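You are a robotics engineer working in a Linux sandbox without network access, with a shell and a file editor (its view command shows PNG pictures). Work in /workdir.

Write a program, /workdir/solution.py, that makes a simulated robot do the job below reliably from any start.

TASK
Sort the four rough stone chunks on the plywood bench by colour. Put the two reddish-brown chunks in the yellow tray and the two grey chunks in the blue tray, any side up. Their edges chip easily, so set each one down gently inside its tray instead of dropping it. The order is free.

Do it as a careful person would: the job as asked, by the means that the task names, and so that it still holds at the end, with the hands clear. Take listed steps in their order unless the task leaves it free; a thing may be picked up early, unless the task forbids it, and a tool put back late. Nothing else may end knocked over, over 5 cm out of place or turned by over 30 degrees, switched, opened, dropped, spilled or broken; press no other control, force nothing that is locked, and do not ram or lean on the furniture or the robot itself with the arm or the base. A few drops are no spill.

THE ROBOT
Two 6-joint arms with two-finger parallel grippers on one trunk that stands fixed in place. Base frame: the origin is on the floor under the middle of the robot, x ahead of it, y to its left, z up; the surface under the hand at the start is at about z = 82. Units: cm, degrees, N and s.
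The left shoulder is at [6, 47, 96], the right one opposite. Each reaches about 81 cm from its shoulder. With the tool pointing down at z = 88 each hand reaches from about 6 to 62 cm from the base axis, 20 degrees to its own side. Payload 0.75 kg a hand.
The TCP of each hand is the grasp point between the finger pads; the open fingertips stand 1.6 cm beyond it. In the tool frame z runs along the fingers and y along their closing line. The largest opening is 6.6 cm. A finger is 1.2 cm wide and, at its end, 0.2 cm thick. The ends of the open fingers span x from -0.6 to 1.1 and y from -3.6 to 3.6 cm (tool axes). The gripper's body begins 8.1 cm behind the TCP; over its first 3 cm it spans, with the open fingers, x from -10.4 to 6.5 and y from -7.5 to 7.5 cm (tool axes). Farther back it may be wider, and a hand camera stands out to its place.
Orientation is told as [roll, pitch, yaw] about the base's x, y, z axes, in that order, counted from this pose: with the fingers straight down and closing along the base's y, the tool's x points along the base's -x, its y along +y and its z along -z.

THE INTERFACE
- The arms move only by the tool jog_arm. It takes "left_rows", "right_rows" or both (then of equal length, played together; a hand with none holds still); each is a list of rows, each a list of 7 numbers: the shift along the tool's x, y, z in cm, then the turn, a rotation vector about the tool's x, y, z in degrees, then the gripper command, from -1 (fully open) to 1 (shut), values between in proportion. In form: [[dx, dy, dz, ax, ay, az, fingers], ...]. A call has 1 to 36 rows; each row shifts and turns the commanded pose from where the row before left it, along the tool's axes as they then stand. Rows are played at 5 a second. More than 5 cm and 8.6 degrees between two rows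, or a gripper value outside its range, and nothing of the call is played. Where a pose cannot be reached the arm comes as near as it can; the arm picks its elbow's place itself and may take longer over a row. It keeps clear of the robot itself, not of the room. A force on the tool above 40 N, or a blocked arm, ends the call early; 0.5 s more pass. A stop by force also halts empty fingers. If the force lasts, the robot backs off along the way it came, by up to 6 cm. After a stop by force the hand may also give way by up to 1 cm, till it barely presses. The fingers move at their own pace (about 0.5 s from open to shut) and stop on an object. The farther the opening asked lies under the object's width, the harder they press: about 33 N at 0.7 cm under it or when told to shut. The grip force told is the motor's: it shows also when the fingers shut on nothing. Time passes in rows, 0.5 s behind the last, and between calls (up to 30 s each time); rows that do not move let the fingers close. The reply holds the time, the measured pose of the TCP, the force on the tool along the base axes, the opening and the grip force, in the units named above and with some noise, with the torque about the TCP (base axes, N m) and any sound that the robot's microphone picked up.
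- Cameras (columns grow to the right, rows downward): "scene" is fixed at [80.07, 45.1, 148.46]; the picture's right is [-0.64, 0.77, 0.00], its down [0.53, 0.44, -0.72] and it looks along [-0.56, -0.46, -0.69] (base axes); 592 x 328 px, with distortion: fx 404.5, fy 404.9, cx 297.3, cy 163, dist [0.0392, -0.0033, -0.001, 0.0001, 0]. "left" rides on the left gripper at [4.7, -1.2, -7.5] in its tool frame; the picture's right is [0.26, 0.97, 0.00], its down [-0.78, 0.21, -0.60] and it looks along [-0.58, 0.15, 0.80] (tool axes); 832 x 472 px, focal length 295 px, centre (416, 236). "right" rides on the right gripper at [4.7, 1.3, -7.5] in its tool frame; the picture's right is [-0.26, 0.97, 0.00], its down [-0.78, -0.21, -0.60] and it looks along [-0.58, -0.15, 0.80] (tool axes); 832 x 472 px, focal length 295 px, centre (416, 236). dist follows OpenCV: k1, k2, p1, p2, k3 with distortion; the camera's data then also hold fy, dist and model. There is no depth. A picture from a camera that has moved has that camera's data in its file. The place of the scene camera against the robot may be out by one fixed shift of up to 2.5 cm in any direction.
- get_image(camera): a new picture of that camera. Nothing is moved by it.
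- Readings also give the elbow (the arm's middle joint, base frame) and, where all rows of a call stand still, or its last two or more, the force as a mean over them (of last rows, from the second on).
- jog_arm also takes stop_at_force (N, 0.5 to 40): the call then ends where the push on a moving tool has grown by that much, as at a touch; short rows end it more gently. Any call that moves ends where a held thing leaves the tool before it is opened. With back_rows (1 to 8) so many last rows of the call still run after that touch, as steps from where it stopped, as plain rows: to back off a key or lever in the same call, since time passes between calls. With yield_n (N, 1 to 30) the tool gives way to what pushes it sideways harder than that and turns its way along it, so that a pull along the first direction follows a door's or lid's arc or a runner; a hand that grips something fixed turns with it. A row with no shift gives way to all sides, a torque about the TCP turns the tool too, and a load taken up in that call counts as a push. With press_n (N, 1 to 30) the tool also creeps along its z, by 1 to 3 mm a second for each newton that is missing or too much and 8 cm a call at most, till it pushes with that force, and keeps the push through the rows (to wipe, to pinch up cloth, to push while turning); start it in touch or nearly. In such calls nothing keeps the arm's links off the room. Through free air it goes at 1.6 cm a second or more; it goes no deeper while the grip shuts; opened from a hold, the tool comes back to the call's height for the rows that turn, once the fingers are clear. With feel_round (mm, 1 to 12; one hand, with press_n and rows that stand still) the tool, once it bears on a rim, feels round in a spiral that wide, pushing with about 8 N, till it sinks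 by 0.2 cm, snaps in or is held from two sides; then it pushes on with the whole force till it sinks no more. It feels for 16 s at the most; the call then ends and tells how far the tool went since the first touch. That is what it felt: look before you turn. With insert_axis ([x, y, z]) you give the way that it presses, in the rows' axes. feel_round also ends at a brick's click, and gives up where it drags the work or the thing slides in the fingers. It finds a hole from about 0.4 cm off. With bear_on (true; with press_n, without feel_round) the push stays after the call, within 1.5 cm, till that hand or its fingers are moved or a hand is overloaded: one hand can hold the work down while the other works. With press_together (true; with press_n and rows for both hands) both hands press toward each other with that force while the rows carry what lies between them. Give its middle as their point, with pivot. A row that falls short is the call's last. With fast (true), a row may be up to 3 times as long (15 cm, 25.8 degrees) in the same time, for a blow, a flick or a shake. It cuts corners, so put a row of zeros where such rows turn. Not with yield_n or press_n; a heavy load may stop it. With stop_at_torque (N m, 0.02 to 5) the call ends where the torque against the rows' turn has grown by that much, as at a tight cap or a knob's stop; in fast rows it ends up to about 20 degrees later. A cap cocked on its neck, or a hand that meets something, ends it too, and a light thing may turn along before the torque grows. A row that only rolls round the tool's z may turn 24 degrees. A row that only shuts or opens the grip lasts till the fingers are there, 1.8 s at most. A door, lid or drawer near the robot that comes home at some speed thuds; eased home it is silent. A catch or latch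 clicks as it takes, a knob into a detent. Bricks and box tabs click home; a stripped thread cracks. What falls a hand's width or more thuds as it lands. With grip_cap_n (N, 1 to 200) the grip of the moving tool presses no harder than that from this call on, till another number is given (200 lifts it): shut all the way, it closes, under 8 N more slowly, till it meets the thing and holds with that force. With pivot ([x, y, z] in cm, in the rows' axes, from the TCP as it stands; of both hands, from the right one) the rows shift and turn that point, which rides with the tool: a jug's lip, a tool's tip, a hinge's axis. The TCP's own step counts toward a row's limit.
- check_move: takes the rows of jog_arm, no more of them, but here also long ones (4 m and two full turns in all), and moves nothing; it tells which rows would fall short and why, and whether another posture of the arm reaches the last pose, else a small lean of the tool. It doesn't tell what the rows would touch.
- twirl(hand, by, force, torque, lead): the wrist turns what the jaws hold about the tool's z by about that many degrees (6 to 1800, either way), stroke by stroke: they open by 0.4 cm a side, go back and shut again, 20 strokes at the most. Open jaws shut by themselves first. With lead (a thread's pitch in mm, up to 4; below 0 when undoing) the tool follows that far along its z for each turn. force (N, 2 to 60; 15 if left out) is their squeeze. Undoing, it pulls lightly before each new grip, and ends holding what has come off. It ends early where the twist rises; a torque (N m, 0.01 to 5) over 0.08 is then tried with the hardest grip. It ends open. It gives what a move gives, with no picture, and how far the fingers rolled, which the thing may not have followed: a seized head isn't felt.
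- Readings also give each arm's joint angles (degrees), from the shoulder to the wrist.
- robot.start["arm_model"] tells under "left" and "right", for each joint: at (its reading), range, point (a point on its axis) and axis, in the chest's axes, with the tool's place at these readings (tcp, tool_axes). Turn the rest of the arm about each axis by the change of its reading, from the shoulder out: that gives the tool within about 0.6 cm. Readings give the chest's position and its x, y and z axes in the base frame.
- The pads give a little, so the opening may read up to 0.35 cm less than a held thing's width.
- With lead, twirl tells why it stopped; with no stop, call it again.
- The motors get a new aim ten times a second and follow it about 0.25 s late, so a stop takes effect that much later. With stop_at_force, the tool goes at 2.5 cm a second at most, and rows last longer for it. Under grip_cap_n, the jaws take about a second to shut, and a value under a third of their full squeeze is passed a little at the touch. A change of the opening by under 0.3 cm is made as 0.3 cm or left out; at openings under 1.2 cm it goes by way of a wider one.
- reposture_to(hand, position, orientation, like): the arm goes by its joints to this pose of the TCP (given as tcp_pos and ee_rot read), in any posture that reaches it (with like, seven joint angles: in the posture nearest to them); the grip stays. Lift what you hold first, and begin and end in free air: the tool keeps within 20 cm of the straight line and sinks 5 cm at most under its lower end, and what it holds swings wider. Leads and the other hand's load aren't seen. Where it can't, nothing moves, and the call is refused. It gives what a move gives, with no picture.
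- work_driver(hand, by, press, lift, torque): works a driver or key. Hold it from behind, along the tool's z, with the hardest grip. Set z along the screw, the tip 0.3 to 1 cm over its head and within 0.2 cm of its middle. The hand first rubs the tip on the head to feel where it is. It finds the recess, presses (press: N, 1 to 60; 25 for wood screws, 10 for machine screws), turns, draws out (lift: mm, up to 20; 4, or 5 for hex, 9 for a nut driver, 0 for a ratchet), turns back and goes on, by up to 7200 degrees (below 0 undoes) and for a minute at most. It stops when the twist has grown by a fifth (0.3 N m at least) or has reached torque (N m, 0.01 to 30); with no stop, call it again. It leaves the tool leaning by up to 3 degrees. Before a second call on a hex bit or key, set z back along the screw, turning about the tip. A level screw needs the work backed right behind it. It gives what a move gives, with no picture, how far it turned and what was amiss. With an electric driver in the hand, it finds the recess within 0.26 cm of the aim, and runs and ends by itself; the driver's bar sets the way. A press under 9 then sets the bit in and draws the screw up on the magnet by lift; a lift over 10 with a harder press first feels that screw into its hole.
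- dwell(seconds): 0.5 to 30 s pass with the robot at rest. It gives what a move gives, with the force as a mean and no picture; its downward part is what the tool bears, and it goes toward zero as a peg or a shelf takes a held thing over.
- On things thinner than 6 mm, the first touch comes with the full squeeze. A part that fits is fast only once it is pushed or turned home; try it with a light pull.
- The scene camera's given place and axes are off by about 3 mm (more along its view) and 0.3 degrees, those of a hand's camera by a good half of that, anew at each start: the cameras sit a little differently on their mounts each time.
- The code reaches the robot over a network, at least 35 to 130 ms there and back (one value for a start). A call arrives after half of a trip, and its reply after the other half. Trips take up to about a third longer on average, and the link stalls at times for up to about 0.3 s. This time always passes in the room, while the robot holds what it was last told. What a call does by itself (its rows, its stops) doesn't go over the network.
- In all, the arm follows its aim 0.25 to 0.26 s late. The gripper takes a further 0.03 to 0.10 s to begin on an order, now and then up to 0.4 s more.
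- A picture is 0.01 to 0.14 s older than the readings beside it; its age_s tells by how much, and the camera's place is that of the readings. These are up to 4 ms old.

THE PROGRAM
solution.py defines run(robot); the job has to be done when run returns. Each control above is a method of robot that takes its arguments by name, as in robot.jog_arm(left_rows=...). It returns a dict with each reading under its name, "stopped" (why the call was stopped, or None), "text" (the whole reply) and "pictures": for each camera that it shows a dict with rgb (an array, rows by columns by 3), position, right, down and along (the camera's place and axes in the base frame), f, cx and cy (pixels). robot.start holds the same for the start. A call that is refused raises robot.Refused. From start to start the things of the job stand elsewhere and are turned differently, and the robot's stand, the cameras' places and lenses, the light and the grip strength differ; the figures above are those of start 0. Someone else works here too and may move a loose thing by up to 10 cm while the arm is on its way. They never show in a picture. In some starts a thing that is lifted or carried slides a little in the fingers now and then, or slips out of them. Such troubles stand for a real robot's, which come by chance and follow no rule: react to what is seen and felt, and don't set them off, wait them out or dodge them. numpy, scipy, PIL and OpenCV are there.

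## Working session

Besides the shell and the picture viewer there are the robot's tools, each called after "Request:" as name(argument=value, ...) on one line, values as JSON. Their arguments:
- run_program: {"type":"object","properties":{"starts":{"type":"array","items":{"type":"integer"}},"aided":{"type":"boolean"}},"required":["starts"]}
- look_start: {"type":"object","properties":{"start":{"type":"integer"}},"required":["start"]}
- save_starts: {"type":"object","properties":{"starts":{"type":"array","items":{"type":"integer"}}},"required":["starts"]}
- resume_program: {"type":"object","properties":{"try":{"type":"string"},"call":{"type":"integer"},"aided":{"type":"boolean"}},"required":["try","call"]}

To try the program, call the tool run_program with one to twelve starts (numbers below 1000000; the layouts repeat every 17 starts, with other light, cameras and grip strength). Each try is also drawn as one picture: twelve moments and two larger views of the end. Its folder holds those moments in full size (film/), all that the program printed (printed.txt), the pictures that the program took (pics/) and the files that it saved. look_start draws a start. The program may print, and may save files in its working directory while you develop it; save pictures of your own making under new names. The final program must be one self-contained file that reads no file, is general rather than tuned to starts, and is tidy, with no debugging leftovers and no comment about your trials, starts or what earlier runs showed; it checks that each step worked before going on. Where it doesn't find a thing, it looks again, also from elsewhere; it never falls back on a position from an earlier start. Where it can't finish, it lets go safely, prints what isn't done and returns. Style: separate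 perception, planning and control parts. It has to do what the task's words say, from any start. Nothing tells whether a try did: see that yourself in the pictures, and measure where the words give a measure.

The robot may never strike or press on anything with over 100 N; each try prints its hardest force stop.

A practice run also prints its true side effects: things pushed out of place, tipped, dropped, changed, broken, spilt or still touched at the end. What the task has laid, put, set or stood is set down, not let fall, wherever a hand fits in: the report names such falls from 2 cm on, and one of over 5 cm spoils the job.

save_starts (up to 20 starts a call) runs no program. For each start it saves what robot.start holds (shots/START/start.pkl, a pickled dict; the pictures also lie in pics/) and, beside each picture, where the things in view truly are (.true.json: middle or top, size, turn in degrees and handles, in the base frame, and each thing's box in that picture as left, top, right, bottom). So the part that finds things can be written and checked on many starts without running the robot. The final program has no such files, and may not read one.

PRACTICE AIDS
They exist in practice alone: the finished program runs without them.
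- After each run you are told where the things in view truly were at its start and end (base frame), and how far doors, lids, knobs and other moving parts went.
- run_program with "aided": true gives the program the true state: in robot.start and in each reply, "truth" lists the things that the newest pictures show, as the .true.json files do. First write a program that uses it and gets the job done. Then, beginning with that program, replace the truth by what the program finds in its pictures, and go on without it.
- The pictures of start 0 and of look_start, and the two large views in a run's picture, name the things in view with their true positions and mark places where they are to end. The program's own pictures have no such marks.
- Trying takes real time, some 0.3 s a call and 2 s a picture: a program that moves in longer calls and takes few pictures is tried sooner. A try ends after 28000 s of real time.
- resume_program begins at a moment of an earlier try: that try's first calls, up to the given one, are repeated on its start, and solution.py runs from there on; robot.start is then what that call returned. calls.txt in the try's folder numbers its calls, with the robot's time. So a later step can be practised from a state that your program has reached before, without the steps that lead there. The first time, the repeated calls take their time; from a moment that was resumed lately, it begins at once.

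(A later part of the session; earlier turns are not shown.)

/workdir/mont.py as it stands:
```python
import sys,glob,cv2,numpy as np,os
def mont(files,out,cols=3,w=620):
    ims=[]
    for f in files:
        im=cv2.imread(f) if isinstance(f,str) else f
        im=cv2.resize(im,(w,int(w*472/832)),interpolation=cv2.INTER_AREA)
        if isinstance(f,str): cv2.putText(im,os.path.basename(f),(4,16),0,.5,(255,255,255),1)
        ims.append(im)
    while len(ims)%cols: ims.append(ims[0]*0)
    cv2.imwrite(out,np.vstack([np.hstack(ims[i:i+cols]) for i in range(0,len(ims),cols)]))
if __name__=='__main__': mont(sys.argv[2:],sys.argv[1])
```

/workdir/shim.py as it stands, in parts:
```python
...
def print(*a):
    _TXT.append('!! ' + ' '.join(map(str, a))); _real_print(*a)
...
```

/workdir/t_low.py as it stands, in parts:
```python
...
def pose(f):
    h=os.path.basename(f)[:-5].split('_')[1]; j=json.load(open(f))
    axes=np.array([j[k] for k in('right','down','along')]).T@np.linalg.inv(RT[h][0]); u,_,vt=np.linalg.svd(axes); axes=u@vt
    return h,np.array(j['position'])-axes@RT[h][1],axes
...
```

Request:
run_program(starts=[310005,311706,313407,315108,316809,318510,320211,321912,323613,325314,327015,328716])

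```text
start 310005: the program ran to its end; ended at 306 s after 285 calls; force stops 0; side effects: none; picture: runs/051_start310005/film.png
truly, at the start (base frame, cm): rock sample middle [44.8, 9.2, 83.5], turned -80.0 degrees; parts tray middle [46.5, 36.5, 84.0], turned -139.0 degrees; rock sample middle [37.8, -4.9, 83.5], turned -93.0 degrees; parts tray middle [50.9, -18.6, 84.0], turned 3.0 degrees; rock sample middle [54.1, 14.1, 83.5], turned 0.0 degrees; rock sample middle [56.4, 8.0, 83.5], turned -2.0 degrees; blue servo horn middle [63.7, 35.3, 86.3], turned to -40.0 degrees (shut -80.0, open 80.0); servo middle [64.0, 36.8, 83.8], turned -86.0 degrees; red servo horn middle [64.3, 43.4, 86.3], turned to 50.0 degrees (shut -80.0, open 80.0); servo middle [64.0, 44.8, 83.8], turned -96.0 degrees; battery cell middle [64.0, -13.2, 85.2], turned -70.0 degrees; circuit board middle [64.2, 18.8, 82.8], turned -92.0 degrees; circuit board middle [64.2, -1.2, 82.8], turned -89.0 degrees; servo tester dial middle [75.0, 24.0, 88.2], turned to 0.0 degrees (shut 0.0, open 120.0); circuit board middle [64.2, 8.8, 82.8], turned -90.0 degrees; battery cell middle [64.0, -31.2, 85.2], turned -70.0 degrees
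truly, at the end (base frame, cm): rock sample middle [48.6, 38.3, 83.9], turned -74.0 degrees; parts tray middle [46.4, 36.6, 84.0], turned -138.0 degrees; rock sample middle [54.1, -17.9, 83.9], turned -176.0 degrees; parts tray middle [50.9, -18.6, 84.0], turned 3.0 degrees; rock sample middle [43.9, 34.3, 83.9], turned 48.0 degrees; rock sample middle [48.3, -18.7, 83.9], turned 4.0 degrees; red servo horn middle [64.3, 43.4, 86.3], turned to 50.0 degrees (shut -80.0, open 80.0); servo middle [64.0, 44.8, 83.8], turned -96.0 degrees; iron lead middle [44.7, -72.1, 82.7]; battery cell middle [64.0, -31.2, 85.2], turned -70.0 degrees; soldering station switch middle [58.8, -64.0, 86.0], turned to -0.0 degrees (shut 0.0, open 24.0); soldering station heat dial middle [58.2, -70.8, 85.4], turned to 0.0 degrees (shut 0.0, open 120.0)
truly, parts that move: blue servo horn turns from -80 (shut) to 80 (open) degrees: -40 at the start, -40 to -40 on the way, -40 at the end; red servo horn turns from -80 (shut) to 80 (open) degrees: 50 at the start, 50 to 50 on the way, 50 at the end; servo tester dial turns from 0 (shut) to 120 (open) degrees: 0 at the start, 0 to 0 on the way, 0 at the end; board programmer flash key slides from 0 (shut) to 3 (open) mm: -0 at the start, -0 to -0 on the way, -0 at the end; soldering station switch turns from 0 (shut) to 24 (open) degrees: -0 at the start, -0 to -0 on the way, -0 at the end; soldering station heat dial turns from 0 (shut) to 120 (open) degrees: 0 at the start, 0 to 0 on the way, 0 at the end; cell tester contact arm turns from 0 (shut) to 110 (open) degrees: 110 at the start, 110 to 110 on the way, 110 at the end; cell tester test key slides from 0 (shut) to 3 (open) mm: -0 at the start, -0 to -0 on the way, -0 at the end
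the chunk is no longer where it was
the chunk slipped out of the fingers
the chunk slipped out of the fingers
Done: 2 of 2 red chunks are known to lie in the yellow tray.
Done: 2 of 2 grey chunks are known to lie in the blue tray.

start 311706: the program ran to its end; ended at 220 s after 201 calls; force stops 0; side effects: none; picture: runs/051_start311706/film.png
truly, at the start (base frame, cm): rock sample middle [33.8, 3.9, 83.5], turned 2.0 degrees; parts tray middle [37.9, 18.3, 84.0], turned 65.0 degrees; rock sample middle [37.8, -2.8, 83.5], turned -159.0 degrees; parts tray middle [44.6, -27.3, 84.0], turned 91.0 degrees; rock sample middle [46.6, 3.8, 83.5], turned -140.0 degrees; rock sample middle [45.6, -6.7, 83.5], turned -76.0 degrees; circuit board middle [55.1, 10.0, 82.8], turned -92.0 degrees; circuit board middle [55.1, 0.0, 82.8], turned -90.0 degrees; blue servo horn middle [54.6, 26.5, 86.3], turned to -40.0 degrees (shut -80.0, open 80.0); servo middle [54.9, 28.0, 83.8], turned -86.0 degrees; battery cell middle [54.9, -22.0, 85.2], turned -70.0 degrees; circuit board middle [55.1, -10.0, 82.8], turned -89.0 degrees; red servo horn middle [55.2, 34.6, 86.3], turned to 50.0 degrees (shut -80.0, open 80.0); servo middle [54.9, 36.0, 83.8], turned -96.0 degrees; servo tester dial middle [70.0, 19.0, 88.2], turned to 0.0 degrees (shut 0.0, open 120.0); battery cell middle [54.9, -40.0, 85.2], turned -70.0 degrees
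truly, at the end (base frame, cm): rock sample middle [36.7, 14.7, 83.9], turned 55.0 degrees; parts tray middle [37.9, 18.2, 84.0], turned 65.0 degrees; rock sample middle [44.7, -29.3, 83.9], turned 128.0 degrees; parts tray middle [44.6, -27.3, 84.0], turned 91.0 degrees; rock sample middle [39.1, 21.0, 83.9], turned 72.0 degrees; rock sample middle [44.6, -23.6, 83.9], turned -19.0 degrees; battery cell middle [54.9, -40.0, 85.2], turned -70.0 degrees; red servo horn middle [55.2, 34.6, 86.3], turned to 50.0 degrees (shut -80.0, open 80.0); servo middle [54.9, 36.0, 83.8], turned -96.0 degrees; blue servo horn middle [54.6, 26.5, 86.3], turned to -40.0 degrees (shut -80.0, open 80.0); servo middle [54.9, 28.0, 83.8], turned -86.0 degrees; battery cell middle [54.9, -22.0, 85.2], turned -70.0 degrees; soldering station switch middle [53.8, -69.0, 86.0], turned to -0.0 degrees (shut 0.0, open 24.0); iron lead middle [39.7, -77.1, 82.7]
truly, parts that move: blue servo horn turns from -80 (shut) to 80 (open) degrees: -40 at the start, -40 to -40 on the way, -40 at the end; red servo horn turns from -80 (shut) to 80 (open) degrees: 50 at the start, 50 to 50 on the way, 50 at the end; servo tester dial turns from 0 (shut) to 120 (open) degrees: 0 at the start, 0 to 0 on the way, 0 at the end; board programmer flash key slides from 0 (shut) to 3 (open) mm: -0 at the start, -0 to -0 on the way, -0 at the end; cell tester test key slides from 0 (shut) to 3 (open) mm: -0 at the start, -0 to -0 on the way, -0 at the end; cell tester contact arm turns from 0 (shut) to 110 (open) degrees: 110 at the start, 110 to 110 on the way, 110 at the end; encoder test rig handwheel turns from 0 (shut) to 360 (open) degrees: 0 at the start, 0 to 0 on the way, 0 at the end; soldering station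 switch turns from 0 (shut) to 24 (open) degrees: -0 at the start, -0 to -0 on the way, -0 at the end
the chunk is no longer where it was
Done: 2 of 2 red chunks are known to lie in the yellow tray.
Done: 2 of 2 grey chunks are known to lie in the blue tray.

start 313407: the program ran to its end; ended at 269 s after 254 calls; force stops 0; side effects: none; picture: runs/051_start313407/film.png
truly, at the start (base frame, cm): rock sample middle [44.7, 3.2, 83.5], turned 165.0 degrees; parts tray middle [49.1, 16.6, 84.0], turned -11.0 degrees; rock sample middle [38.4, -9.1, 83.5], turned -84.0 degrees; parts tray middle [42.6, -20.4, 84.0], turned -171.0 degrees; rock sample middle [56.6, 6.1, 83.5], turned 1.0 degrees; rock sample middle [56.6, -2.7, 83.5], turned -118.0 degrees; battery cell middle [64.0, -23.8, 85.2], turned -70.0 degrees; circuit board middle [64.2, -11.8, 82.8], turned -89.0 degrees; circuit board middle [64.2, -1.8, 82.8], turned -90.0 degrees; battery cell middle [64.0, -41.8, 85.2], turned -70.0 degrees; board programmer flash key middle [74.2, -12.5, 86.5], slid to -0.0 (shut 0.0, open 0.3); cell tester contact arm middle [77.4, -25.0, 93.5], turned to 110.0 degrees (shut 0.0, open 110.0); circuit board middle [64.2, 8.2, 82.8], turned -92.0 degrees; cell tester test key middle [75.2, -33.0, 86.7], slid to -0.0 (shut 0.0, open 0.3); board programmer firmware dial middle [79.2, -10.6, 87.2], turned to 0.0 degrees (shut 0.0, open 120.0); blue servo horn middle [63.7, 24.7, 86.3], turned to -40.0 degrees (shut -80.0, open 80.0)
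truly, at the end (base frame, cm): rock sample middle [52.3, 15.8, 83.9], turned -171.0 degrees; parts tray middle [49.1, 16.6, 84.0], turned -11.0 degrees; rock sample middle [46.3, -19.5, 83.9], turned -178.0 degrees; parts tray middle [42.7, -20.4, 84.0], turned -171.0 degrees; rock sample middle [47.6, 16.9, 83.9], turned 40.0 degrees; rock sample middle [40.7, -20.6, 83.9], turned -164.0 degrees; battery cell middle [64.0, -41.8, 85.2], turned -70.0 degrees; red servo horn middle [64.3, 32.8, 86.3], turned to 50.0 degrees (shut -80.0, open 80.0); servo middle [64.0, 34.2, 83.8], turned -96.0 degrees; blue servo horn middle [63.7, 24.7, 86.3], turned to -40.0 degrees (shut -80.0, open 80.0); servo middle [64.0, 26.2, 83.8], turned -86.0 degrees; battery cell middle [64.0, -23.8, 85.2], turned -70.0 degrees; iron lead middle [44.7, -77.1, 82.7]
truly, parts that move: board programmer flash key slides from 0 (shut) to 3 (open) mm: -0 at the start, -0 to -0 on the way, -0 at the end; cell tester contact arm turns from 0 (shut) to 110 (open) degrees: 110 at the start, 110 to 110 on the way, 110 at the end; cell tester test key slides from 0 (shut) to 3 (open) mm: -0 at the start, -0 to -0 on the way, -0 at the end; board programmer firmware dial turns from 0 (shut) to 120 (open) degrees: 0 at the start, 0 to 0 on the way, 0 at the end; blue servo horn turns from -80 (shut) to 80 (open) degrees: -40 at the start, -40 to -40 on the way, -40 at the end; red servo horn turns from -80 (shut) to 80 (open) degrees: 50 at the start, 50 to 50 on the way, 50 at the end; soldering station switch turns from 0 (shut) to 24 (open) degrees: -0 at the start, -0 to -0 on the way, -0 at the end; servo tester dial turns from 0 (shut) to 120 (open) degrees: 0 at the start, 0 to 0 on the way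, 0 at the end
the fingers did not close on the chunk
Done: 2 of 2 red chunks are known to lie in the yellow tray.
Done: 2 of 2 grey chunks are known to lie in the blue tray.

start 315108: the program ran to its end; ended at 242 s after 235 calls; force stops 0; side effects: none; picture: runs/051_start315108/film.png
truly, at the start (base frame, cm): rock sample middle [36.4, 12.6, 83.5], turned -6.0 degrees; parts tray middle [38.5, 35.9, 84.0], turned 121.0 degrees; rock sample middle [34.7, 2.1, 83.5], turned -101.0 degrees; parts tray middle [39.3, -20.0, 84.0], turned -169.0 degrees; rock sample middle [45.0, 7.1, 83.5], turned 178.0 degrees; rock sample middle [45.3, -4.3, 83.5], turned 73.0 degrees; battery cell middle [51.8, -17.0, 85.2], turned -70.0 degrees; circuit board middle [52.0, -5.0, 82.8], turned -89.0 degrees; circuit board middle [52.0, 5.0, 82.8], turned -90.0 degrees; board programmer flash key middle [64.2, -7.5, 86.5], slid to -0.0 (shut 0.0, open 0.3); circuit board middle [52.0, 15.0, 82.8], turned -92.0 degrees; battery cell middle [51.8, -35.0, 85.2], turned -70.0 degrees; blue servo horn middle [51.5, 31.5, 86.3], turned to -40.0 degrees (shut -80.0, open 80.0); cell tester contact arm middle [67.4, -20.0, 93.5], turned to 110.0 degrees (shut 0.0, open 110.0); board programmer safety lid middle [66.3, 4.8, 87.6], turned to -0.0 degrees (shut 0.0, open 100.0); board programmer firmware dial middle [69.2, -5.6, 87.2], turned to 0.0 degrees (shut 0.0, open 120.0)
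truly, at the end (base frame, cm): rock sample middle [40.4, 33.2, 83.9], turned -65.0 degrees; parts tray middle [38.4, 35.9, 84.0], turned 122.0 degrees; rock sample middle [42.4, -19.0, 83.9], turned -174.0 degrees; parts tray middle [39.3, -20.0, 84.0], turned -169.0 degrees; rock sample middle [37.4, 38.0, 83.9], turned -54.0 degrees; rock sample middle [36.4, -20.0, 83.9], turned 81.0 degrees; battery cell middle [51.8, -35.0, 85.2], turned -70.0 degrees; servo middle [51.8, 41.0, 83.8], turned -96.0 degrees; blue servo horn middle [51.5, 31.5, 86.3], turned to -40.0 degrees (shut -80.0, open 80.0); servo middle [51.8, 33.0, 83.8], turned -86.0 degrees; soldering station switch middle [48.8, -64.0, 86.0], turned to -0.0 degrees (shut 0.0, open 24.0); iron lead middle [34.7, -72.1, 82.7]; battery cell middle [51.8, -17.0, 85.2], turned -70.0 degrees; soldering station heat dial middle [48.2, -70.8, 85.4], turned to 0.0 degrees (shut 0.0, open 120.0); encoder test rig zero key middle [68.3, -51.0, 99.5], slid to -0.0 (shut 0.0, open 0.3); encoder test rig handwheel middle [67.6, -46.0, 90.3], turned to 0.0 degrees (shut 0.0, open 360.0)
truly, parts that move: board programmer flash key slides from 0 (shut) to 3 (open) mm: -0 at the start, -0 to -0 on the way, -0 at the end; blue servo horn turns from -80 (shut) to 80 (open) degrees: -40 at the start, -40 to -40 on the way, -40 at the end; cell tester contact arm turns from 0 (shut) to 110 (open) degrees: 110 at the start, 110 to 110 on the way, 110 at the end; board programmer safety lid turns from 0 (shut) to 100 (open) degrees: -0 at the start, -0 to -0 on the way, -0 at the end; board programmer firmware dial turns from 0 (shut) to 120 (open) degrees: 0 at the start, 0 to 0 on the way, 0 at the end; soldering station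 switch turns from 0 (shut) to 24 (open) degrees: -0 at the start, -0 to -0 on the way, -0 at the end; encoder test rig handwheel turns from 0 (shut) to 360 (open) degrees: 0 at the start, 0 to 0 on the way, 0 at the end; cell tester test key slides from 0 (shut) to 3 (open) mm: -0 at the start, -0 to -0 on the way, -0 at the end
the chunk slipped out of the fingers
the chunk slipped out of the fingers
Done: 2 of 2 red chunks are known to lie in the yellow tray.
Done: 2 of 2 grey chunks are known to lie in the blue tray.

start 316809: the program ran to its end; ended at 302 s after 269 calls; force stops 0; side effects: rock was dropped, not set down; picture: runs/051_start316809/film.png
truly, at the start (base frame, cm): rock sample middle [33.7, 8.3, 83.5], turned -2.0 degrees; parts tray middle [46.8, 33.0, 84.0], turned 97.0 degrees; rock sample middle [37.1, -1.9, 83.5], turned 33.0 degrees; parts tray middle [40.1, -16.9, 84.0], turned -41.0 degrees; rock sample middle [43.8, 12.4, 83.5], turned -84.0 degrees; rock sample middle [45.2, -1.8, 83.5], turned -84.0 degrees; circuit board middle [56.2, 15.0, 82.8], turned -92.0 degrees; blue servo horn middle [55.7, 31.5, 86.3], turned to -40.0 degrees (shut -80.0, open 80.0); circuit board middle [56.2, 5.0, 82.8], turned -90.0 degrees; battery cell middle [56.0, -17.0, 85.2], turned -70.0 degrees; servo middle [56.0, 33.0, 83.8], turned -86.0 degrees; circuit board middle [56.2, -5.0, 82.8], turned -89.0 degrees; servo middle [56.0, 41.0, 83.8], turned -96.0 degrees; servo tester dial middle [70.0, 24.0, 88.2], turned to 0.0 degrees (shut 0.0, open 120.0); battery cell middle [56.0, -35.0, 85.2], turned -70.0 degrees; board programmer safety lid middle [71.3, 4.8, 87.6], turned to -0.0 degrees (shut 0.0, open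 100.0)
truly, at the end (base frame, cm): rock sample middle [46.6, 36.3, 83.9], turned -104.0 degrees; parts tray middle [46.9, 32.9, 84.0], turned 97.0 degrees; rock sample middle [37.2, -14.2, 83.7], turned -117.0 degrees; parts tray middle [40.9, -17.0, 84.0], turned -39.0 degrees; rock sample middle [47.4, 29.7, 83.9], turned -154.0 degrees; rock sample middle [42.5, -16.9, 83.9], turned -100.0 degrees; red servo horn middle [56.3, 39.6, 86.3], turned to 50.0 degrees (shut -80.0, open 80.0); servo middle [56.0, 41.0, 83.8], turned -96.0 degrees; blue servo horn middle [55.7, 31.5, 86.3], turned to -40.0 degrees (shut -80.0, open 80.0); battery cell middle [56.0, -35.0, 85.2], turned -70.0 degrees; servo middle [56.0, 33.0, 83.8], turned -86.0 degrees; soldering station switch middle [53.8, -64.0, 86.0], turned to -0.0 degrees (shut 0.0, open 24.0); iron lead middle [39.7, -72.1, 82.7]; battery cell middle [56.0, -17.0, 85.2], turned -70.0 degrees; encoder test rig zero key middle [73.3, -51.0, 99.5], slid to -0.0 (shut 0.0, open 0.3); circuit board middle [56.2, 15.0, 82.8], turned -92.0 degrees
truly, parts that move: blue servo horn turns from -80 (shut) to 80 (open) degrees: -40 at the start, -40 to -40 on the way, -40 at the end; servo tester dial turns from 0 (shut) to 120 (open) degrees: 0 at the start, 0 to 0 on the way, 0 at the end; board programmer safety lid turns from 0 (shut) to 100 (open) degrees: -0 at the start, -0 to -0 on the way, -0 at the end; board programmer flash key slides from 0 (shut) to 3 (open) mm: -0 at the start, -0 to -0 on the way, -0 at the end; cell tester contact arm turns from 0 (shut) to 110 (open) degrees: 110 at the start, 110 to 110 on the way, 110 at the end; cell tester test key slides from 0 (shut) to 3 (open) mm: -0 at the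 start, -0 to -0 on the way, -0 at the end; soldering station switch turns from 0 (shut) to 24 (open) degrees: -0 at the start, -0 to -0 on the way, -0 at the end; soldering station heat dial turns from 0 (shut) to 120 (open) degrees: 0 at the start, 0 to 0 on the way, 0 at the end
the chunk slipped out of the fingers
a finger came down on something
the chunk slipped out of the fingers
a finger came down on something
Done: 2 of 2 red chunks are known to lie in the yellow tray.
Done: 2 of 2 grey chunks are known to lie in the blue tray.

start 318510: the program ran to its end; ended at 219 s after 192 calls; force stops 0; side effects: none; picture: runs/051_start318510/film.png
truly, at the start (base frame, cm): rock sample middle [46.6, 7.8, 83.5], turned -93.0 degrees; parts tray middle [45.9, 32.7, 84.0], turned -27.0 degrees; rock sample middle [35.9, 0.6, 83.5], turned -140.0 degrees; parts tray middle [41.1, -20.5, 84.0], turned 100.0 degrees; rock sample middle [47.0, 15.3, 83.5], turned -73.0 degrees; rock sample middle [47.7, -2.2, 83.5], turned -177.0 degrees; blue servo horn middle [58.7, 29.4, 86.3], turned to -40.0 degrees (shut -80.0, open 80.0); servo middle [59.0, 30.9, 83.8], turned -86.0 degrees; circuit board middle [59.2, 12.9, 82.8], turned -92.0 degrees; red servo horn middle [59.3, 37.5, 86.3], turned to 50.0 degrees (shut -80.0, open 80.0); servo middle [59.0, 38.9, 83.8], turned -96.0 degrees; circuit board middle [59.2, 2.9, 82.8], turned -90.0 degrees; servo tester dial middle [70.0, 19.0, 88.2], turned to 0.0 degrees (shut 0.0, open 120.0); circuit board middle [59.2, -7.1, 82.8], turned -89.0 degrees; battery cell middle [59.0, -19.1, 85.2], turned -70.0 degrees; board programmer safety lid middle [71.3, -0.2, 87.6], turned to -0.0 degrees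 (shut 0.0, open 100.0)
truly, at the end (base frame, cm): rock sample middle [43.5, 33.8, 83.9], turned -14.0 degrees; parts tray middle [46.0, 32.7, 84.0], turned -27.0 degrees; rock sample middle [41.0, -16.7, 83.9], turned -136.0 degrees; parts tray middle [41.2, -20.4, 84.0], turned 100.0 degrees; rock sample middle [49.0, 30.8, 83.9], turned -26.0 degrees; rock sample middle [41.7, -22.9, 83.9], turned -76.0 degrees; red servo horn middle [59.3, 37.5, 86.3], turned to 50.0 degrees (shut -80.0, open 80.0); battery cell middle [59.0, -37.1, 85.2], turned -70.0 degrees; servo middle [59.0, 38.9, 83.8], turned -96.0 degrees; blue servo horn middle [58.7, 29.4, 86.3], turned to -40.0 degrees (shut -80.0, open 80.0); servo middle [59.0, 30.9, 83.8], turned -86.0 degrees; battery cell middle [59.0, -19.1, 85.2], turned -70.0 degrees; iron lead middle [39.7, -77.1, 82.7]
truly, parts that move: blue servo horn turns from -80 (shut) to 80 (open) degrees: -40 at the start, -40 to -40 on the way, -40 at the end; red servo horn turns from -80 (shut) to 80 (open) degrees: 50 at the start, 50 to 50 on the way, 50 at the end; servo tester dial turns from 0 (shut) to 120 (open) degrees: 0 at the start, 0 to 0 on the way, 0 at the end; board programmer safety lid turns from 0 (shut) to 100 (open) degrees: -0 at the start, -0 to -0 on the way, -0 at the end; cell tester contact arm turns from 0 (shut) to 110 (open) degrees: 110 at the start, 110 to 110 on the way, 110 at the end; cell tester test key slides from 0 (shut) to 3 (open) mm: -0 at the start, -0 to -0 on the way, -0 at the end; board programmer flash key slides from 0 (shut) to 3 (open) mm: -0 at the start, -0 to -0 on the way, -0 at the end; board programmer firmware dial turns from 0 (shut) to 120 (open) degrees: 0 at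 the start, 0 to 0 on the way, 0 at the end
Done: 2 of 2 red chunks are known to lie in the yellow tray.
Done: 2 of 2 grey chunks are known to lie in the blue tray.

start 320211: the program ran to its end; ended at 193 s after 190 calls; force stops 0; side effects: none; picture: runs/051_start320211/film.png
truly, at the start (base frame, cm): rock sample middle [42.0, 4.1, 83.5], turned -70.0 degrees; parts tray middle [38.6, 26.2, 84.0], turned -6.0 degrees; rock sample middle [39.7, -4.8, 83.5], turned -170.0 degrees; parts tray middle [47.8, -29.1, 84.0], turned 57.0 degrees; rock sample middle [50.5, 8.5, 83.5], turned 107.0 degrees; rock sample middle [49.9, -1.0, 83.5], turned -151.0 degrees; circuit board middle [59.2, 12.0, 82.8], turned -92.0 degrees; circuit board middle [59.2, 2.0, 82.8], turned -90.0 degrees; blue servo horn middle [58.7, 28.5, 86.3], turned to -40.0 degrees (shut -80.0, open 80.0); battery cell middle [59.0, -20.0, 85.2], turned -70.0 degrees; servo middle [59.0, 30.0, 83.8], turned -86.0 degrees; circuit board middle [59.2, -8.0, 82.8], turned -89.0 degrees; red servo horn middle [59.3, 36.6, 86.3], turned to 50.0 degrees (shut -80.0, open 80.0); servo middle [59.0, 38.0, 83.8], turned -96.0 degrees; board programmer safety lid middle [71.3, 4.8, 87.6], turned to -0.0 degrees (shut 0.0, open 100.0); servo tester dial middle [70.0, 24.0, 88.2], turned to 0.0 degrees (shut 0.0, open 120.0)
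truly, at the end (base frame, cm): rock sample middle [41.9, 25.5, 83.9], turned -19.0 degrees; parts tray middle [38.7, 26.1, 84.0], turned -6.0 degrees; rock sample middle [49.6, -25.6, 83.9], turned -171.0 degrees; parts tray middle [47.6, -29.0, 84.0], turned 57.0 degrees; rock sample middle [36.0, 25.9, 83.9], turned 158.0 degrees; rock sample middle [46.8, -30.2, 83.9], turned -125.0 degrees; red servo horn middle [59.3, 36.6, 86.3], turned to 50.0 degrees (shut -80.0, open 80.0); battery cell middle [59.0, -38.0, 85.2], turned -70.0 degrees; servo middle [59.0, 38.0, 83.8], turned -96.0 degrees; blue servo horn middle [58.7, 28.5, 86.3], turned to -40.0 degrees (shut -80.0, open 80.0); servo middle [59.0, 30.0, 83.8], turned -86.0 degrees; iron lead middle [39.7, -72.1, 82.7]; battery cell middle [59.0, -20.0, 85.2], turned -70.0 degrees; encoder test rig zero key middle [73.3, -51.0, 99.5], slid to -0.0 (shut 0.0, open 0.3)
truly, parts that move: blue servo horn turns from -80 (shut) to 80 (open) degrees: -40 at the start, -40 to -40 on the way, -40 at the end; red servo horn turns from -80 (shut) to 80 (open) degrees: 50 at the start, 50 to 50 on the way, 50 at the end; board programmer safety lid turns from 0 (shut) to 100 (open) degrees: -0 at the start, -0 to -0 on the way, -0 at the end; servo tester dial turns from 0 (shut) to 120 (open) degrees: 0 at the start, 0 to 0 on the way, 0 at the end; board programmer flash key slides from 0 (shut) to 3 (open) mm: -0 at the start, -0 to -0 on the way, -0 at the end; cell tester contact arm turns from 0 (shut) to 110 (open) degrees: 110 at the start, 110 to 110 on the way, 110 at the end; soldering station switch turns from 0 (shut) to 24 (open) degrees: -0 at the start, -0 to -0 on the way, -0 at the end; soldering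 station heat dial turns from 0 (shut) to 120 (open) degrees: 0 at the start, 0 to 0 on the way, 0 at the end
Done: 2 of 2 red chunks are known to lie in the yellow tray.
Done: 2 of 2 grey chunks are known to lie in the blue tray.

start 321912: the program ran to its end; ended at 260 s after 231 calls; force stops 0; side effects: none; picture: runs/051_start321912/film.png
truly, at the start (base frame, cm): rock sample middle [33.5, 15.9, 83.5], turned 84.0 degrees; parts tray middle [35.7, 28.1, 84.0], turned -89.0 degrees; rock sample middle [35.6, 7.5, 83.5], turned -73.0 degrees; parts tray middle [45.8, -8.1, 84.0], turned -92.0 degrees; rock sample middle [48.8, 28.3, 83.5], turned -149.0 degrees; rock sample middle [47.2, 5.9, 83.5], turned 68.0 degrees; blue servo horn middle [55.4, 36.5, 86.3], turned to -40.0 degrees (shut -80.0, open 80.0); red servo horn middle [56.0, 44.6, 86.3], turned to 50.0 degrees (shut -80.0, open 80.0); servo middle [55.7, 38.0, 83.8], turned -86.0 degrees; battery cell middle [55.7, -12.0, 85.2], turned -70.0 degrees; circuit board middle [55.9, 0.0, 82.8], turned -89.0 degrees; servo middle [55.7, 46.0, 83.8], turned -96.0 degrees; circuit board middle [55.9, 10.0, 82.8], turned -90.0 degrees; circuit board middle [55.9, 20.0, 82.8], turned -92.0 degrees; servo tester dial middle [70.0, 29.0, 88.2], turned to 0.0 degrees (shut 0.0, open 120.0); board programmer flash key middle [69.2, -2.5, 86.5], slid to -0.0 (shut 0.0, open 0.3)
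truly, at the end (base frame, cm): rock sample middle [36.2, 31.1, 83.9], turned 82.0 degrees; parts tray middle [36.0, 28.0, 84.0], turned -89.0 degrees; rock sample middle [45.7, -5.0, 83.9], turned 27.0 degrees; parts tray middle [45.8, -8.1, 84.0], turned -92.0 degrees; rock sample middle [36.4, 24.9, 83.9], turned 160.0 degrees; rock sample middle [45.6, -10.7, 83.9], turned 63.0 degrees; blue servo horn middle [55.4, 36.5, 86.3], turned to -40.0 degrees (shut -80.0, open 80.0); servo middle [55.7, 46.0, 83.8], turned -96.0 degrees; servo middle [55.7, 38.0, 83.8], turned -86.0 degrees; battery cell middle [55.7, -30.0, 85.2], turned -70.0 degrees; soldering station switch middle [53.8, -59.0, 86.0], turned to -0.0 degrees (shut 0.0, open 24.0); iron lead middle [39.7, -67.1, 82.7]; soldering station heat dial middle [53.2, -65.8, 85.4], turned to 0.0 degrees (shut 0.0, open 120.0); circuit board middle [55.9, 20.0, 82.8], turned -92.0 degrees; soldering station middle [62.0, -64.0, 87.5], turned -90.0 degrees; encoder test rig zero key middle [73.3, -46.0, 99.5], slid to -0.0 (shut 0.0, open 0.3)
truly, parts that move: blue servo horn turns from -80 (shut) to 80 (open) degrees: -40 at the start, -40 to -40 on the way, -40 at the end; red servo horn turns from -80 (shut) to 80 (open) degrees: 50 at the start, 50 to 50 on the way, 50 at the end; servo tester dial turns from 0 (shut) to 120 (open) degrees: 0 at the start, 0 to 0 on the way, 0 at the end; board programmer flash key slides from 0 (shut) to 3 (open) mm: -0 at the start, -0 to -0 on the way, -0 at the end; soldering station switch turns from 0 (shut) to 24 (open) degrees: -0 at the start, -0 to -0 on the way, -0 at the end; soldering station heat dial turns from 0 (shut) to 120 (open) degrees: 0 at the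 start, 0 to 0 on the way, 0 at the end; cell tester contact arm turns from 0 (shut) to 110 (open) degrees: 110 at the start, 110 to 110 on the way, 110 at the end; cell tester test key slides from 0 (shut) to 3 (open) mm: -0 at the start, -0 to -0 on the way, -0 at the end
Done: 2 of 2 red chunks are known to lie in the yellow tray.
Done: 2 of 2 grey chunks are known to lie in the blue tray.

start 323613: the program ran to its end; ended at 211 s after 191 calls; force stops 0; side effects: none; picture: runs/051_start323613/film.png
truly, at the start (base frame, cm): rock sample middle [33.1, 11.3, 83.5], turned -109.0 degrees; parts tray middle [40.5, 25.3, 84.0], turned -64.0 degrees; rock sample middle [37.1, 1.4, 83.5], turned 11.0 degrees; parts tray middle [46.0, -22.4, 84.0], turned 154.0 degrees; rock sample middle [45.9, 11.3, 83.5], turned 159.0 degrees; rock sample middle [46.7, -0.5, 83.5], turned 39.0 degrees; blue servo horn middle [58.7, 30.4, 86.3], turned to -40.0 degrees (shut -80.0, open 80.0); servo middle [59.0, 31.9, 83.8], turned -86.0 degrees; red servo horn middle [59.3, 38.5, 86.3], turned to 50.0 degrees (shut -80.0, open 80.0); circuit board middle [59.2, 13.9, 82.8], turned -92.0 degrees; servo middle [59.0, 39.9, 83.8], turned -96.0 degrees; battery cell middle [59.0, -18.1, 85.2], turned -70.0 degrees; circuit board middle [59.2, 3.9, 82.8], turned -90.0 degrees; circuit board middle [59.2, -6.1, 82.8], turned -89.0 degrees; servo tester dial middle [70.0, 19.0, 88.2], turned to 0.0 degrees (shut 0.0, open 120.0); board programmer flash key middle [69.2, -12.5, 86.5], slid to -0.0 (shut 0.0, open 0.3)
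truly, at the end (base frame, cm): rock sample middle [42.3, 22.5, 83.9], turned 168.0 degrees; parts tray middle [40.6, 25.2, 84.0], turned -64.0 degrees; rock sample middle [49.5, -23.7, 83.9], turned -29.0 degrees; parts tray middle [46.1, -22.4, 84.0], turned 154.0 degrees; rock sample middle [39.5, 28.1, 83.9], turned 108.0 degrees; rock sample middle [43.7, -21.2, 83.9], turned -20.0 degrees; red servo horn middle [59.3, 38.5, 86.3], turned to 50.0 degrees (shut -80.0, open 80.0); battery cell middle [59.0, -36.1, 85.2], turned -70.0 degrees; servo middle [59.0, 39.9, 83.8], turned -96.0 degrees; servo middle [59.0, 31.9, 83.8], turned -86.0 degrees; soldering station switch middle [53.8, -69.0, 86.0], turned to -0.0 degrees (shut 0.0, open 24.0); iron lead middle [39.7, -77.1, 82.7]; battery cell middle [59.0, -18.1, 85.2], turned -70.0 degrees
truly, parts that move: blue servo horn turns from -80 (shut) to 80 (open) degrees: -40 at the start, -40 to -40 on the way, -40 at the end; red servo horn turns from -80 (shut) to 80 (open) degrees: 50 at the start, 50 to 50 on the way, 50 at the end; servo tester dial turns from 0 (shut) to 120 (open) degrees: 0 at the start, 0 to 0 on the way, 0 at the end; board programmer flash key slides from 0 (shut) to 3 (open) mm: -0 at the start, -0 to -0 on the way, -0 at the end; soldering station switch turns from 0 (shut) to 24 (open) degrees: -0 at the start, -0 to -0 on the way, -0 at the end; cell tester contact arm turns from 0 (shut) to 110 (open) degrees: 110 at the start, 110 to 110 on the way, 110 at the end; cell tester test key slides from 0 (shut) to 3 (open) mm: -0 at the start, -0 to -0 on the way, -0 at the end; board programmer firmware dial turns from 0 (shut) to 120 (open) degrees: 0 at the start, 0 to 0 on the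 way, 0 at the end
Done: 2 of 2 red chunks are known to lie in the yellow tray.
Done: 2 of 2 grey chunks are known to lie in the blue tray.

start 325314: the program ran to its end; ended at 201 s after 193 calls; force stops 0; side effects: none; picture: runs/051_start325314/film.png
truly, at the start (base frame, cm): rock sample middle [38.9, 11.0, 83.5], turned -128.0 degrees; parts tray middle [43.6, 32.3, 84.0], turned -58.0 degrees; rock sample middle [34.5, -3.0, 83.5], turned 153.0 degrees; parts tray middle [41.6, -23.9, 84.0], turned -19.0 degrees; rock sample middle [48.4, 12.3, 83.5], turned 96.0 degrees; rock sample middle [43.7, 3.6, 83.5], turned 170.0 degrees; blue servo horn middle [54.7, 31.5, 86.3], turned to -40.0 degrees (shut -80.0, open 80.0); circuit board middle [55.2, 15.0, 82.8], turned -92.0 degrees; servo middle [55.0, 33.0, 83.8], turned -86.0 degrees; battery cell middle [55.0, -17.0, 85.2], turned -70.0 degrees; circuit board middle [55.2, 5.0, 82.8], turned -90.0 degrees; red servo horn middle [55.3, 39.6, 86.3], turned to 50.0 degrees (shut -80.0, open 80.0); circuit board middle [55.2, -5.0, 82.8], turned -89.0 degrees; servo middle [55.0, 41.0, 83.8], turned -96.0 degrees; servo tester dial middle [70.0, 24.0, 88.2], turned to 0.0 degrees (shut 0.0, open 120.0); battery cell middle [55.0, -35.0, 85.2], turned -70.0 degrees
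truly, at the end (base frame, cm): rock sample middle [42.1, 34.5, 83.9], turned -92.0 degrees; parts tray middle [43.4, 32.6, 84.0], turned -58.0 degrees; rock sample middle [45.1, -24.9, 83.9], turned 94.0 degrees; parts tray middle [41.6, -23.9, 84.0], turned -19.0 degrees; rock sample middle [45.3, 29.6, 83.9], turned 42.0 degrees; rock sample middle [39.9, -23.3, 83.9], turned 143.0 degrees; red servo horn middle [55.3, 39.6, 86.3], turned to 50.0 degrees (shut -80.0, open 80.0); battery cell middle [55.0, -35.0, 85.2], turned -70.0 degrees; servo middle [55.0, 41.0, 83.8], turned -96.0 degrees; blue servo horn middle [54.7, 31.5, 86.3], turned to -40.0 degrees (shut -80.0, open 80.0); servo middle [55.0, 33.0, 83.8], turned -86.0 degrees; soldering station switch middle [53.8, -64.0, 86.0], turned to -0.0 degrees (shut 0.0, open 24.0); iron lead middle [39.7, -72.1, 82.7]; battery cell middle [55.0, -17.0, 85.2], turned -70.0 degrees; circuit board middle [55.2, 15.0, 82.8], turned -92.0 degrees; encoder test rig zero key middle [73.3, -51.0, 99.5], slid to -0.0 (shut 0.0, open 0.3)
truly, parts that move: blue servo horn turns from -80 (shut) to 80 (open) degrees: -40 at the start, -40 to -40 on the way, -40 at the end; red servo horn turns from -80 (shut) to 80 (open) degrees: 50 at the start, 50 to 50 on the way, 50 at the end; servo tester dial turns from 0 (shut) to 120 (open) degrees: 0 at the start, 0 to 0 on the way, 0 at the end; board programmer flash key slides from 0 (shut) to 3 (open) mm: -0 at the start, -0 to -0 on the way, -0 at the end; cell tester test key slides from 0 (shut) to 3 (open) mm: -0 at the start, -0 to -0 on the way, -0 at the end; cell tester contact arm turns from 0 (shut) to 110 (open) degrees: 110 at the start, 110 to 110 on the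 way, 110 at the end; soldering station heat dial turns from 0 (shut) to 120 (open) degrees: 0 at the start, 0 to 0 on the way, 0 at the end; board programmer safety lid turns from 0 (shut) to 100 (open) degrees: -0 at the start, -0 to -0 on the way, -0 at the end
Done: 2 of 2 red chunks are known to lie in the yellow tray.
Done: 2 of 2 grey chunks are known to lie in the blue tray.

start 327015: the program ran to its end; ended at 192 s after 192 calls; force stops 0; side effects: none; picture: runs/051_start327015/film.png
truly, at the start (base frame, cm): rock sample middle [33.4, 0.2, 83.5], turned -165.0 degrees; parts tray middle [39.5, 24.2, 84.0], turned -6.0 degrees; rock sample middle [34.2, -6.9, 83.5], turned -177.0 degrees; parts tray middle [38.9, -21.7, 84.0], turned 57.0 degrees; rock sample middle [45.6, 7.6, 83.5], turned 28.0 degrees; rock sample middle [42.0, -3.0, 83.5], turned 101.0 degrees; circuit board middle [55.5, 15.0, 82.8], turned -92.0 degrees; blue servo horn middle [55.0, 31.5, 86.3], turned to -40.0 degrees (shut -80.0, open 80.0); circuit board middle [55.5, 5.0, 82.8], turned -90.0 degrees; servo middle [55.3, 33.0, 83.8], turned -86.0 degrees; battery cell middle [55.3, -17.0, 85.2], turned -70.0 degrees; circuit board middle [55.5, -5.0, 82.8], turned -89.0 degrees; servo tester dial middle [70.0, 24.0, 88.2], turned to 0.0 degrees (shut 0.0, open 120.0); battery cell middle [55.3, -35.0, 85.2], turned -70.0 degrees; board programmer safety lid middle [71.3, 4.8, 87.6], turned to -0.0 degrees (shut 0.0, open 100.0)
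truly, at the end (base frame, cm): rock sample middle [36.9, 24.3, 83.9], turned -178.0 degrees; parts tray middle [39.6, 24.2, 84.0], turned -6.0 degrees; rock sample middle [40.6, -18.5, 83.9], turned 158.0 degrees; parts tray middle [38.8, -21.5, 84.0], turned 57.0 degrees; rock sample middle [42.9, 23.7, 83.9], turned 18.0 degrees; rock sample middle [36.9, -23.4, 83.9], turned 39.0 degrees; red servo horn middle [55.6, 39.6, 86.3], turned to 50.0 degrees (shut -80.0, open 80.0); battery cell middle [55.3, -35.0, 85.2], turned -70.0 degrees; blue servo horn middle [55.0, 31.5, 86.3], turned to -40.0 degrees (shut -80.0, open 80.0); servo middle [55.3, 41.0, 83.8], turned -96.0 degrees; servo middle [55.3, 33.0, 83.8], turned -86.0 degrees; soldering station switch middle [53.8, -64.0, 86.0], turned to -0.0 degrees (shut 0.0, open 24.0); iron lead middle [39.7, -72.1, 82.7]; battery cell middle [55.3, -17.0, 85.2], turned -70.0 degrees; circuit board middle [55.5, 15.0, 82.8], turned -92.0 degrees; encoder test rig zero key middle [73.3, -51.0, 99.5], slid to -0.0 (shut 0.0, open 0.3)
truly, parts that move: blue servo horn turns from -80 (shut) to 80 (open) degrees: -40 at the start, -40 to -40 on the way, -40 at the end; servo tester dial turns from 0 (shut) to 120 (open) degrees: 0 at the start, 0 to 0 on the way, 0 at the end; board programmer safety lid turns from 0 (shut) to 100 (open) degrees: -0 at the start, -0 to -0 on the way, -0 at the end; cell tester test key slides from 0 (shut) to 3 (open) mm: -0 at the start, -0 to -0 on the way, -0 at the end; cell tester contact arm turns from 0 (shut) to 110 (open) degrees: 110 at the start, 110 to 110 on the way, 110 at the end; board programmer flash key slides from 0 (shut) to 3 (open) mm: -0 at the start, -0 to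 -0 on the way, -0 at the end; encoder test rig handwheel turns from 0 (shut) to 360 (open) degrees: 0 at the start, 0 to 0 on the way, 0 at the end; red servo horn turns from -80 (shut) to 80 (open) degrees: 50 at the start, 50 to 50 on the way, 50 at the end
Done: 2 of 2 red chunks are known to lie in the yellow tray.
Done: 2 of 2 grey chunks are known to lie in the blue tray.

start 328716: the program ran to its end; ended at 201 s after 196 calls; force stops 0; side effects: none; picture: runs/051_start328716/film.png
truly, at the start (base frame, cm): rock sample middle [33.3, -1.6, 83.5], turned -101.0 degrees; parts tray middle [46.6, 25.9, 84.0], turned -82.0 degrees; rock sample middle [35.8, -9.4, 83.5], turned 58.0 degrees; parts tray middle [42.8, -24.4, 84.0], turned -121.0 degrees; rock sample middle [40.6, 13.2, 83.5], turned 148.0 degrees; rock sample middle [45.1, -9.8, 83.5], turned -151.0 degrees; circuit board middle [59.2, 8.3, 82.8], turned -92.0 degrees; blue servo horn middle [58.7, 24.8, 86.3], turned to -40.0 degrees (shut -80.0, open 80.0); battery cell middle [59.0, -23.7, 85.2], turned -70.0 degrees; circuit board middle [59.2, -11.7, 82.8], turned -89.0 degrees; servo middle [59.0, 26.3, 83.8], turned -86.0 degrees; circuit board middle [59.2, -1.7, 82.8], turned -90.0 degrees; red servo horn middle [59.3, 32.9, 86.3], turned to 50.0 degrees (shut -80.0, open 80.0); servo middle [59.0, 34.3, 83.8], turned -96.0 degrees; servo tester dial middle [70.0, 19.0, 88.2], turned to 0.0 degrees (shut 0.0, open 120.0); board programmer flash key middle [69.2, -12.5, 86.5], slid to -0.0 (shut 0.0, open 0.3)
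truly, at the end (base frame, cm): rock sample middle [45.7, 29.5, 83.9], turned -100.0 degrees; parts tray middle [46.0, 25.9, 84.0], turned -81.0 degrees; rock sample middle [41.5, -26.1, 83.9], turned 48.0 degrees; parts tray middle [42.9, -24.3, 84.0], turned -121.0 degrees; rock sample middle [46.5, 22.9, 83.9], turned 136.0 degrees; rock sample middle [44.7, -21.2, 83.9], turned -116.0 degrees; battery cell middle [59.0, -41.7, 85.2], turned -70.0 degrees; red servo horn middle [59.3, 32.9, 86.3], turned to 50.0 degrees (shut -80.0, open 80.0); servo middle [59.0, 34.3, 83.8], turned -96.0 degrees; blue servo horn middle [58.7, 24.8, 86.3], turned to -40.0 degrees (shut -80.0, open 80.0); servo middle [59.0, 26.3, 83.8], turned -86.0 degrees; battery cell middle [59.0, -23.7, 85.2], turned -70.0 degrees; iron lead middle [39.7, -77.1, 82.7]
truly, parts that move: blue servo horn turns from -80 (shut) to 80 (open) degrees: -40 at the start, -40 to -40 on the way, -40 at the end; red servo horn turns from -80 (shut) to 80 (open) degrees: 50 at the start, 50 to 50 on the way, 50 at the end; servo tester dial turns from 0 (shut) to 120 (open) degrees: 0 at the start, 0 to 0 on the way, 0 at the end; board programmer flash key slides from 0 (shut) to 3 (open) mm: -0 at the start, -0 to -0 on the way, -0 at the end; cell tester contact arm turns from 0 (shut) to 110 (open) degrees: 110 at the start, 110 to 110 on the way, 110 at the end; cell tester test key slides from 0 (shut) to 3 (open) mm: -0 at the start, -0 to -0 on the way, -0 at the end; board programmer firmware dial turns from 0 (shut) to 120 (open) degrees: 0 at the start, 0 to 0 on the way, 0 at the end; board programmer safety lid turns from 0 (shut) to 100 (open) degrees: -0 at the start, -0 to -0 on the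 way, -0 at the end
Done: 2 of 2 red chunks are known to lie in the yellow tray.
Done: 2 of 2 grey chunks are known to lie in the blue tray.
```

View /workdir/runs/051_start316809/film.png

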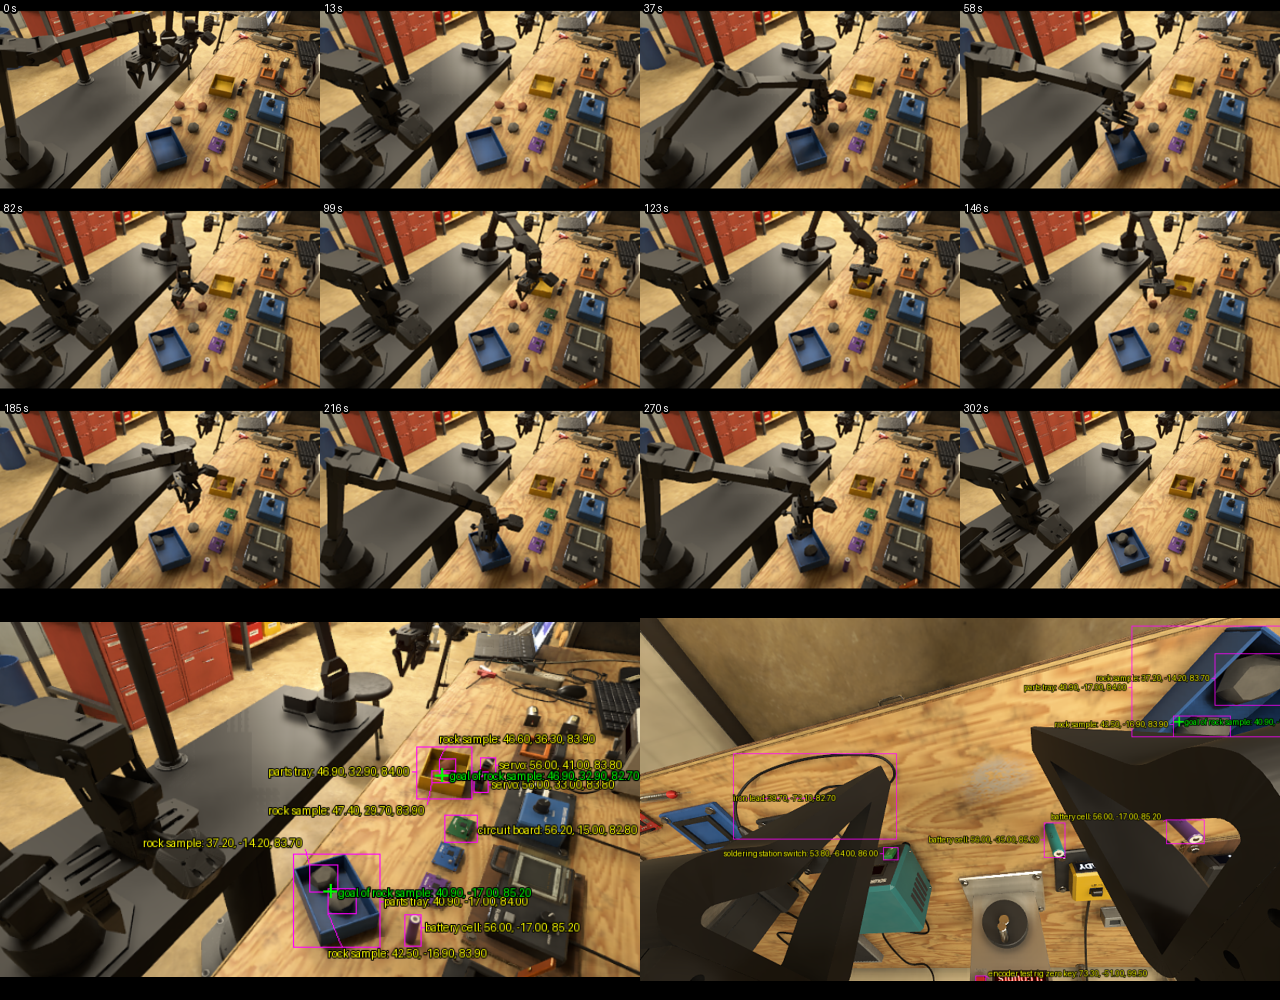

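```bash
cd /workdir && cat > t_list.py <<'E'
import sys,glob,os
from t_low import pose
run=sys.argv[1]
calls=[l.split() for l in open(run+'/calls.txt') if 'get_image' in l]
files=sorted(f for f in glob.glob(run+'/pics/*.json') if not os.path.basename(f).startswith('000') and 'true' not in f)
assert len(calls)==len(files)
for c,f in zip(calls,files):
    print(c[0],c[1],os.path.basename(f)[:-5],'' if 'scene' in f else pose(f)[1].round(1))
E
python t_list.py runs/051_start316809
```

```text
3 6.0 004_scene 
5 9.5 006_right [ 38.7 -13.3 100.4]
8 16.0 010_left [ 48.1  39.3 100. ]
11 23.0 014_right [36.9 -6.3 98.2]
13 24.4 016_right [33.8 -3.8 98.3]
15 26.3 019_right [35.6 -0.8 96.7]
17 27.9 021_right [36.1 -0.2 89.5]
27 35.9 032_right [36.7 -0.8 83.8]
33 45.6 040_right [ 36.2 -13.3  98.8]
35 49.2 042_right [ 31.2 -18.9  97.3]
37 52.0 045_right [ 34.2 -15.1  97.2]
39 53.7 047_right [ 34.1 -14.   90.3]
51 70.1 062_left [34.1 10.6 97.8]
53 73.1 064_left [34.4  9.  96.4]
55 74.7 066_left [34.5  8.8 89.6]
65 82.5 078_left [34.3  8.5 83.9]
70 90.5 084_left [46.2 37.  98.7]
72 93.4 087_left [39.9 16.4 98.7]
74 95.7 089_left [44.6 14.  97. ]
76 97.4 091_left [44.8 13.6 90.2]
87 106.1 104_left [44.7 13.  83.8]
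91 112.9 109_left [46.2 38.  95.5]
93 114.5 111_left [46.4 37.1 91.8]
95 116.7 114_left [47.4 29.6 91.5]
110 129.8 131_left [47.4 29.5 84.4]
114 134.9 135_left [46.3 37.4 98.9]
116 137.8 138_left [36.4 16.1 98.6]
118 139.7 140_left [39.6 12.8 97.3]
120 141.3 142_left [39.9 12.4 90.3]
131 149.9 154_left [39.5 11.9 83.8]
136 157.5 160_left [45.9 37.8 95.6]
138 159.1 162_left [46.5 37.1 91.7]
154 172.8 180_left [46.7 35.7 84.3]
158 177.8 184_left [46.2 37.3 98.9]
161 184.7 188_right [41.8 -5.  97.7]
163 186.6 190_right [42.2 -2.  96.4]
165 188.3 192_right [43.5 -1.3 89.2]
175 196.3 203_right [44.8 -1.6 84.1]
179 203.4 207_right [ 33.9 -11.   94.9]
181 205.3 210_right [ 36.4 -12.6  91.3]
183 209.3 212_right [ 41.7 -16.4  89.3]
198 223.7 228_right [ 42.4 -16.3  84.6]
202 229.9 233_right [ 37.7 -13.7  99.9]
204 233.3 235_right [ 32.9 -19.2  97.3]
206 235.7 237_right [ 37.3 -14.1  97.2]
208 237.3 239_right [ 35.9 -14.8  89.9]
223 252.0 255_right [ 33.4 -18.8  97. ]
225 254.3 257_right [ 38.3 -14.9  96.8]
227 255.9 260_right [ 37.5 -15.2  89.7]
240 266.3 273_right [ 38.2 -16.2  84.3]
244 272.9 278_right [ 38.6 -11.6  96.4]
246 274.5 280_right [ 37.3 -13.2  89.8]
261 287.6 296_right [ 37.6 -14.1  84.3]
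265 292.6 300_right [ 36.9 -14.   98.3]
268 299.1 303_left [ 46.   37.6 100.3]
```

```bash
cd /workdir && sed -n 26,34p runs/051_start316809/calls.txt && cat > solution.py <<'E'
def run(robot):
    print(robot.start["text"][:900])
E
python mont.py m1.png runs/051_start316809/pics/{032,040,042,273,280,296}_right.png
```

```text
26 35.8 s jog_arm
27 35.9 s get_image
28 37.2 s jog_arm
29 38.6 s jog_arm
30 40.2 s jog_arm
31 44.3 s jog_arm
32 45.5 s jog_arm
33 45.6 s get_image
34 49.1 s jog_arm
```

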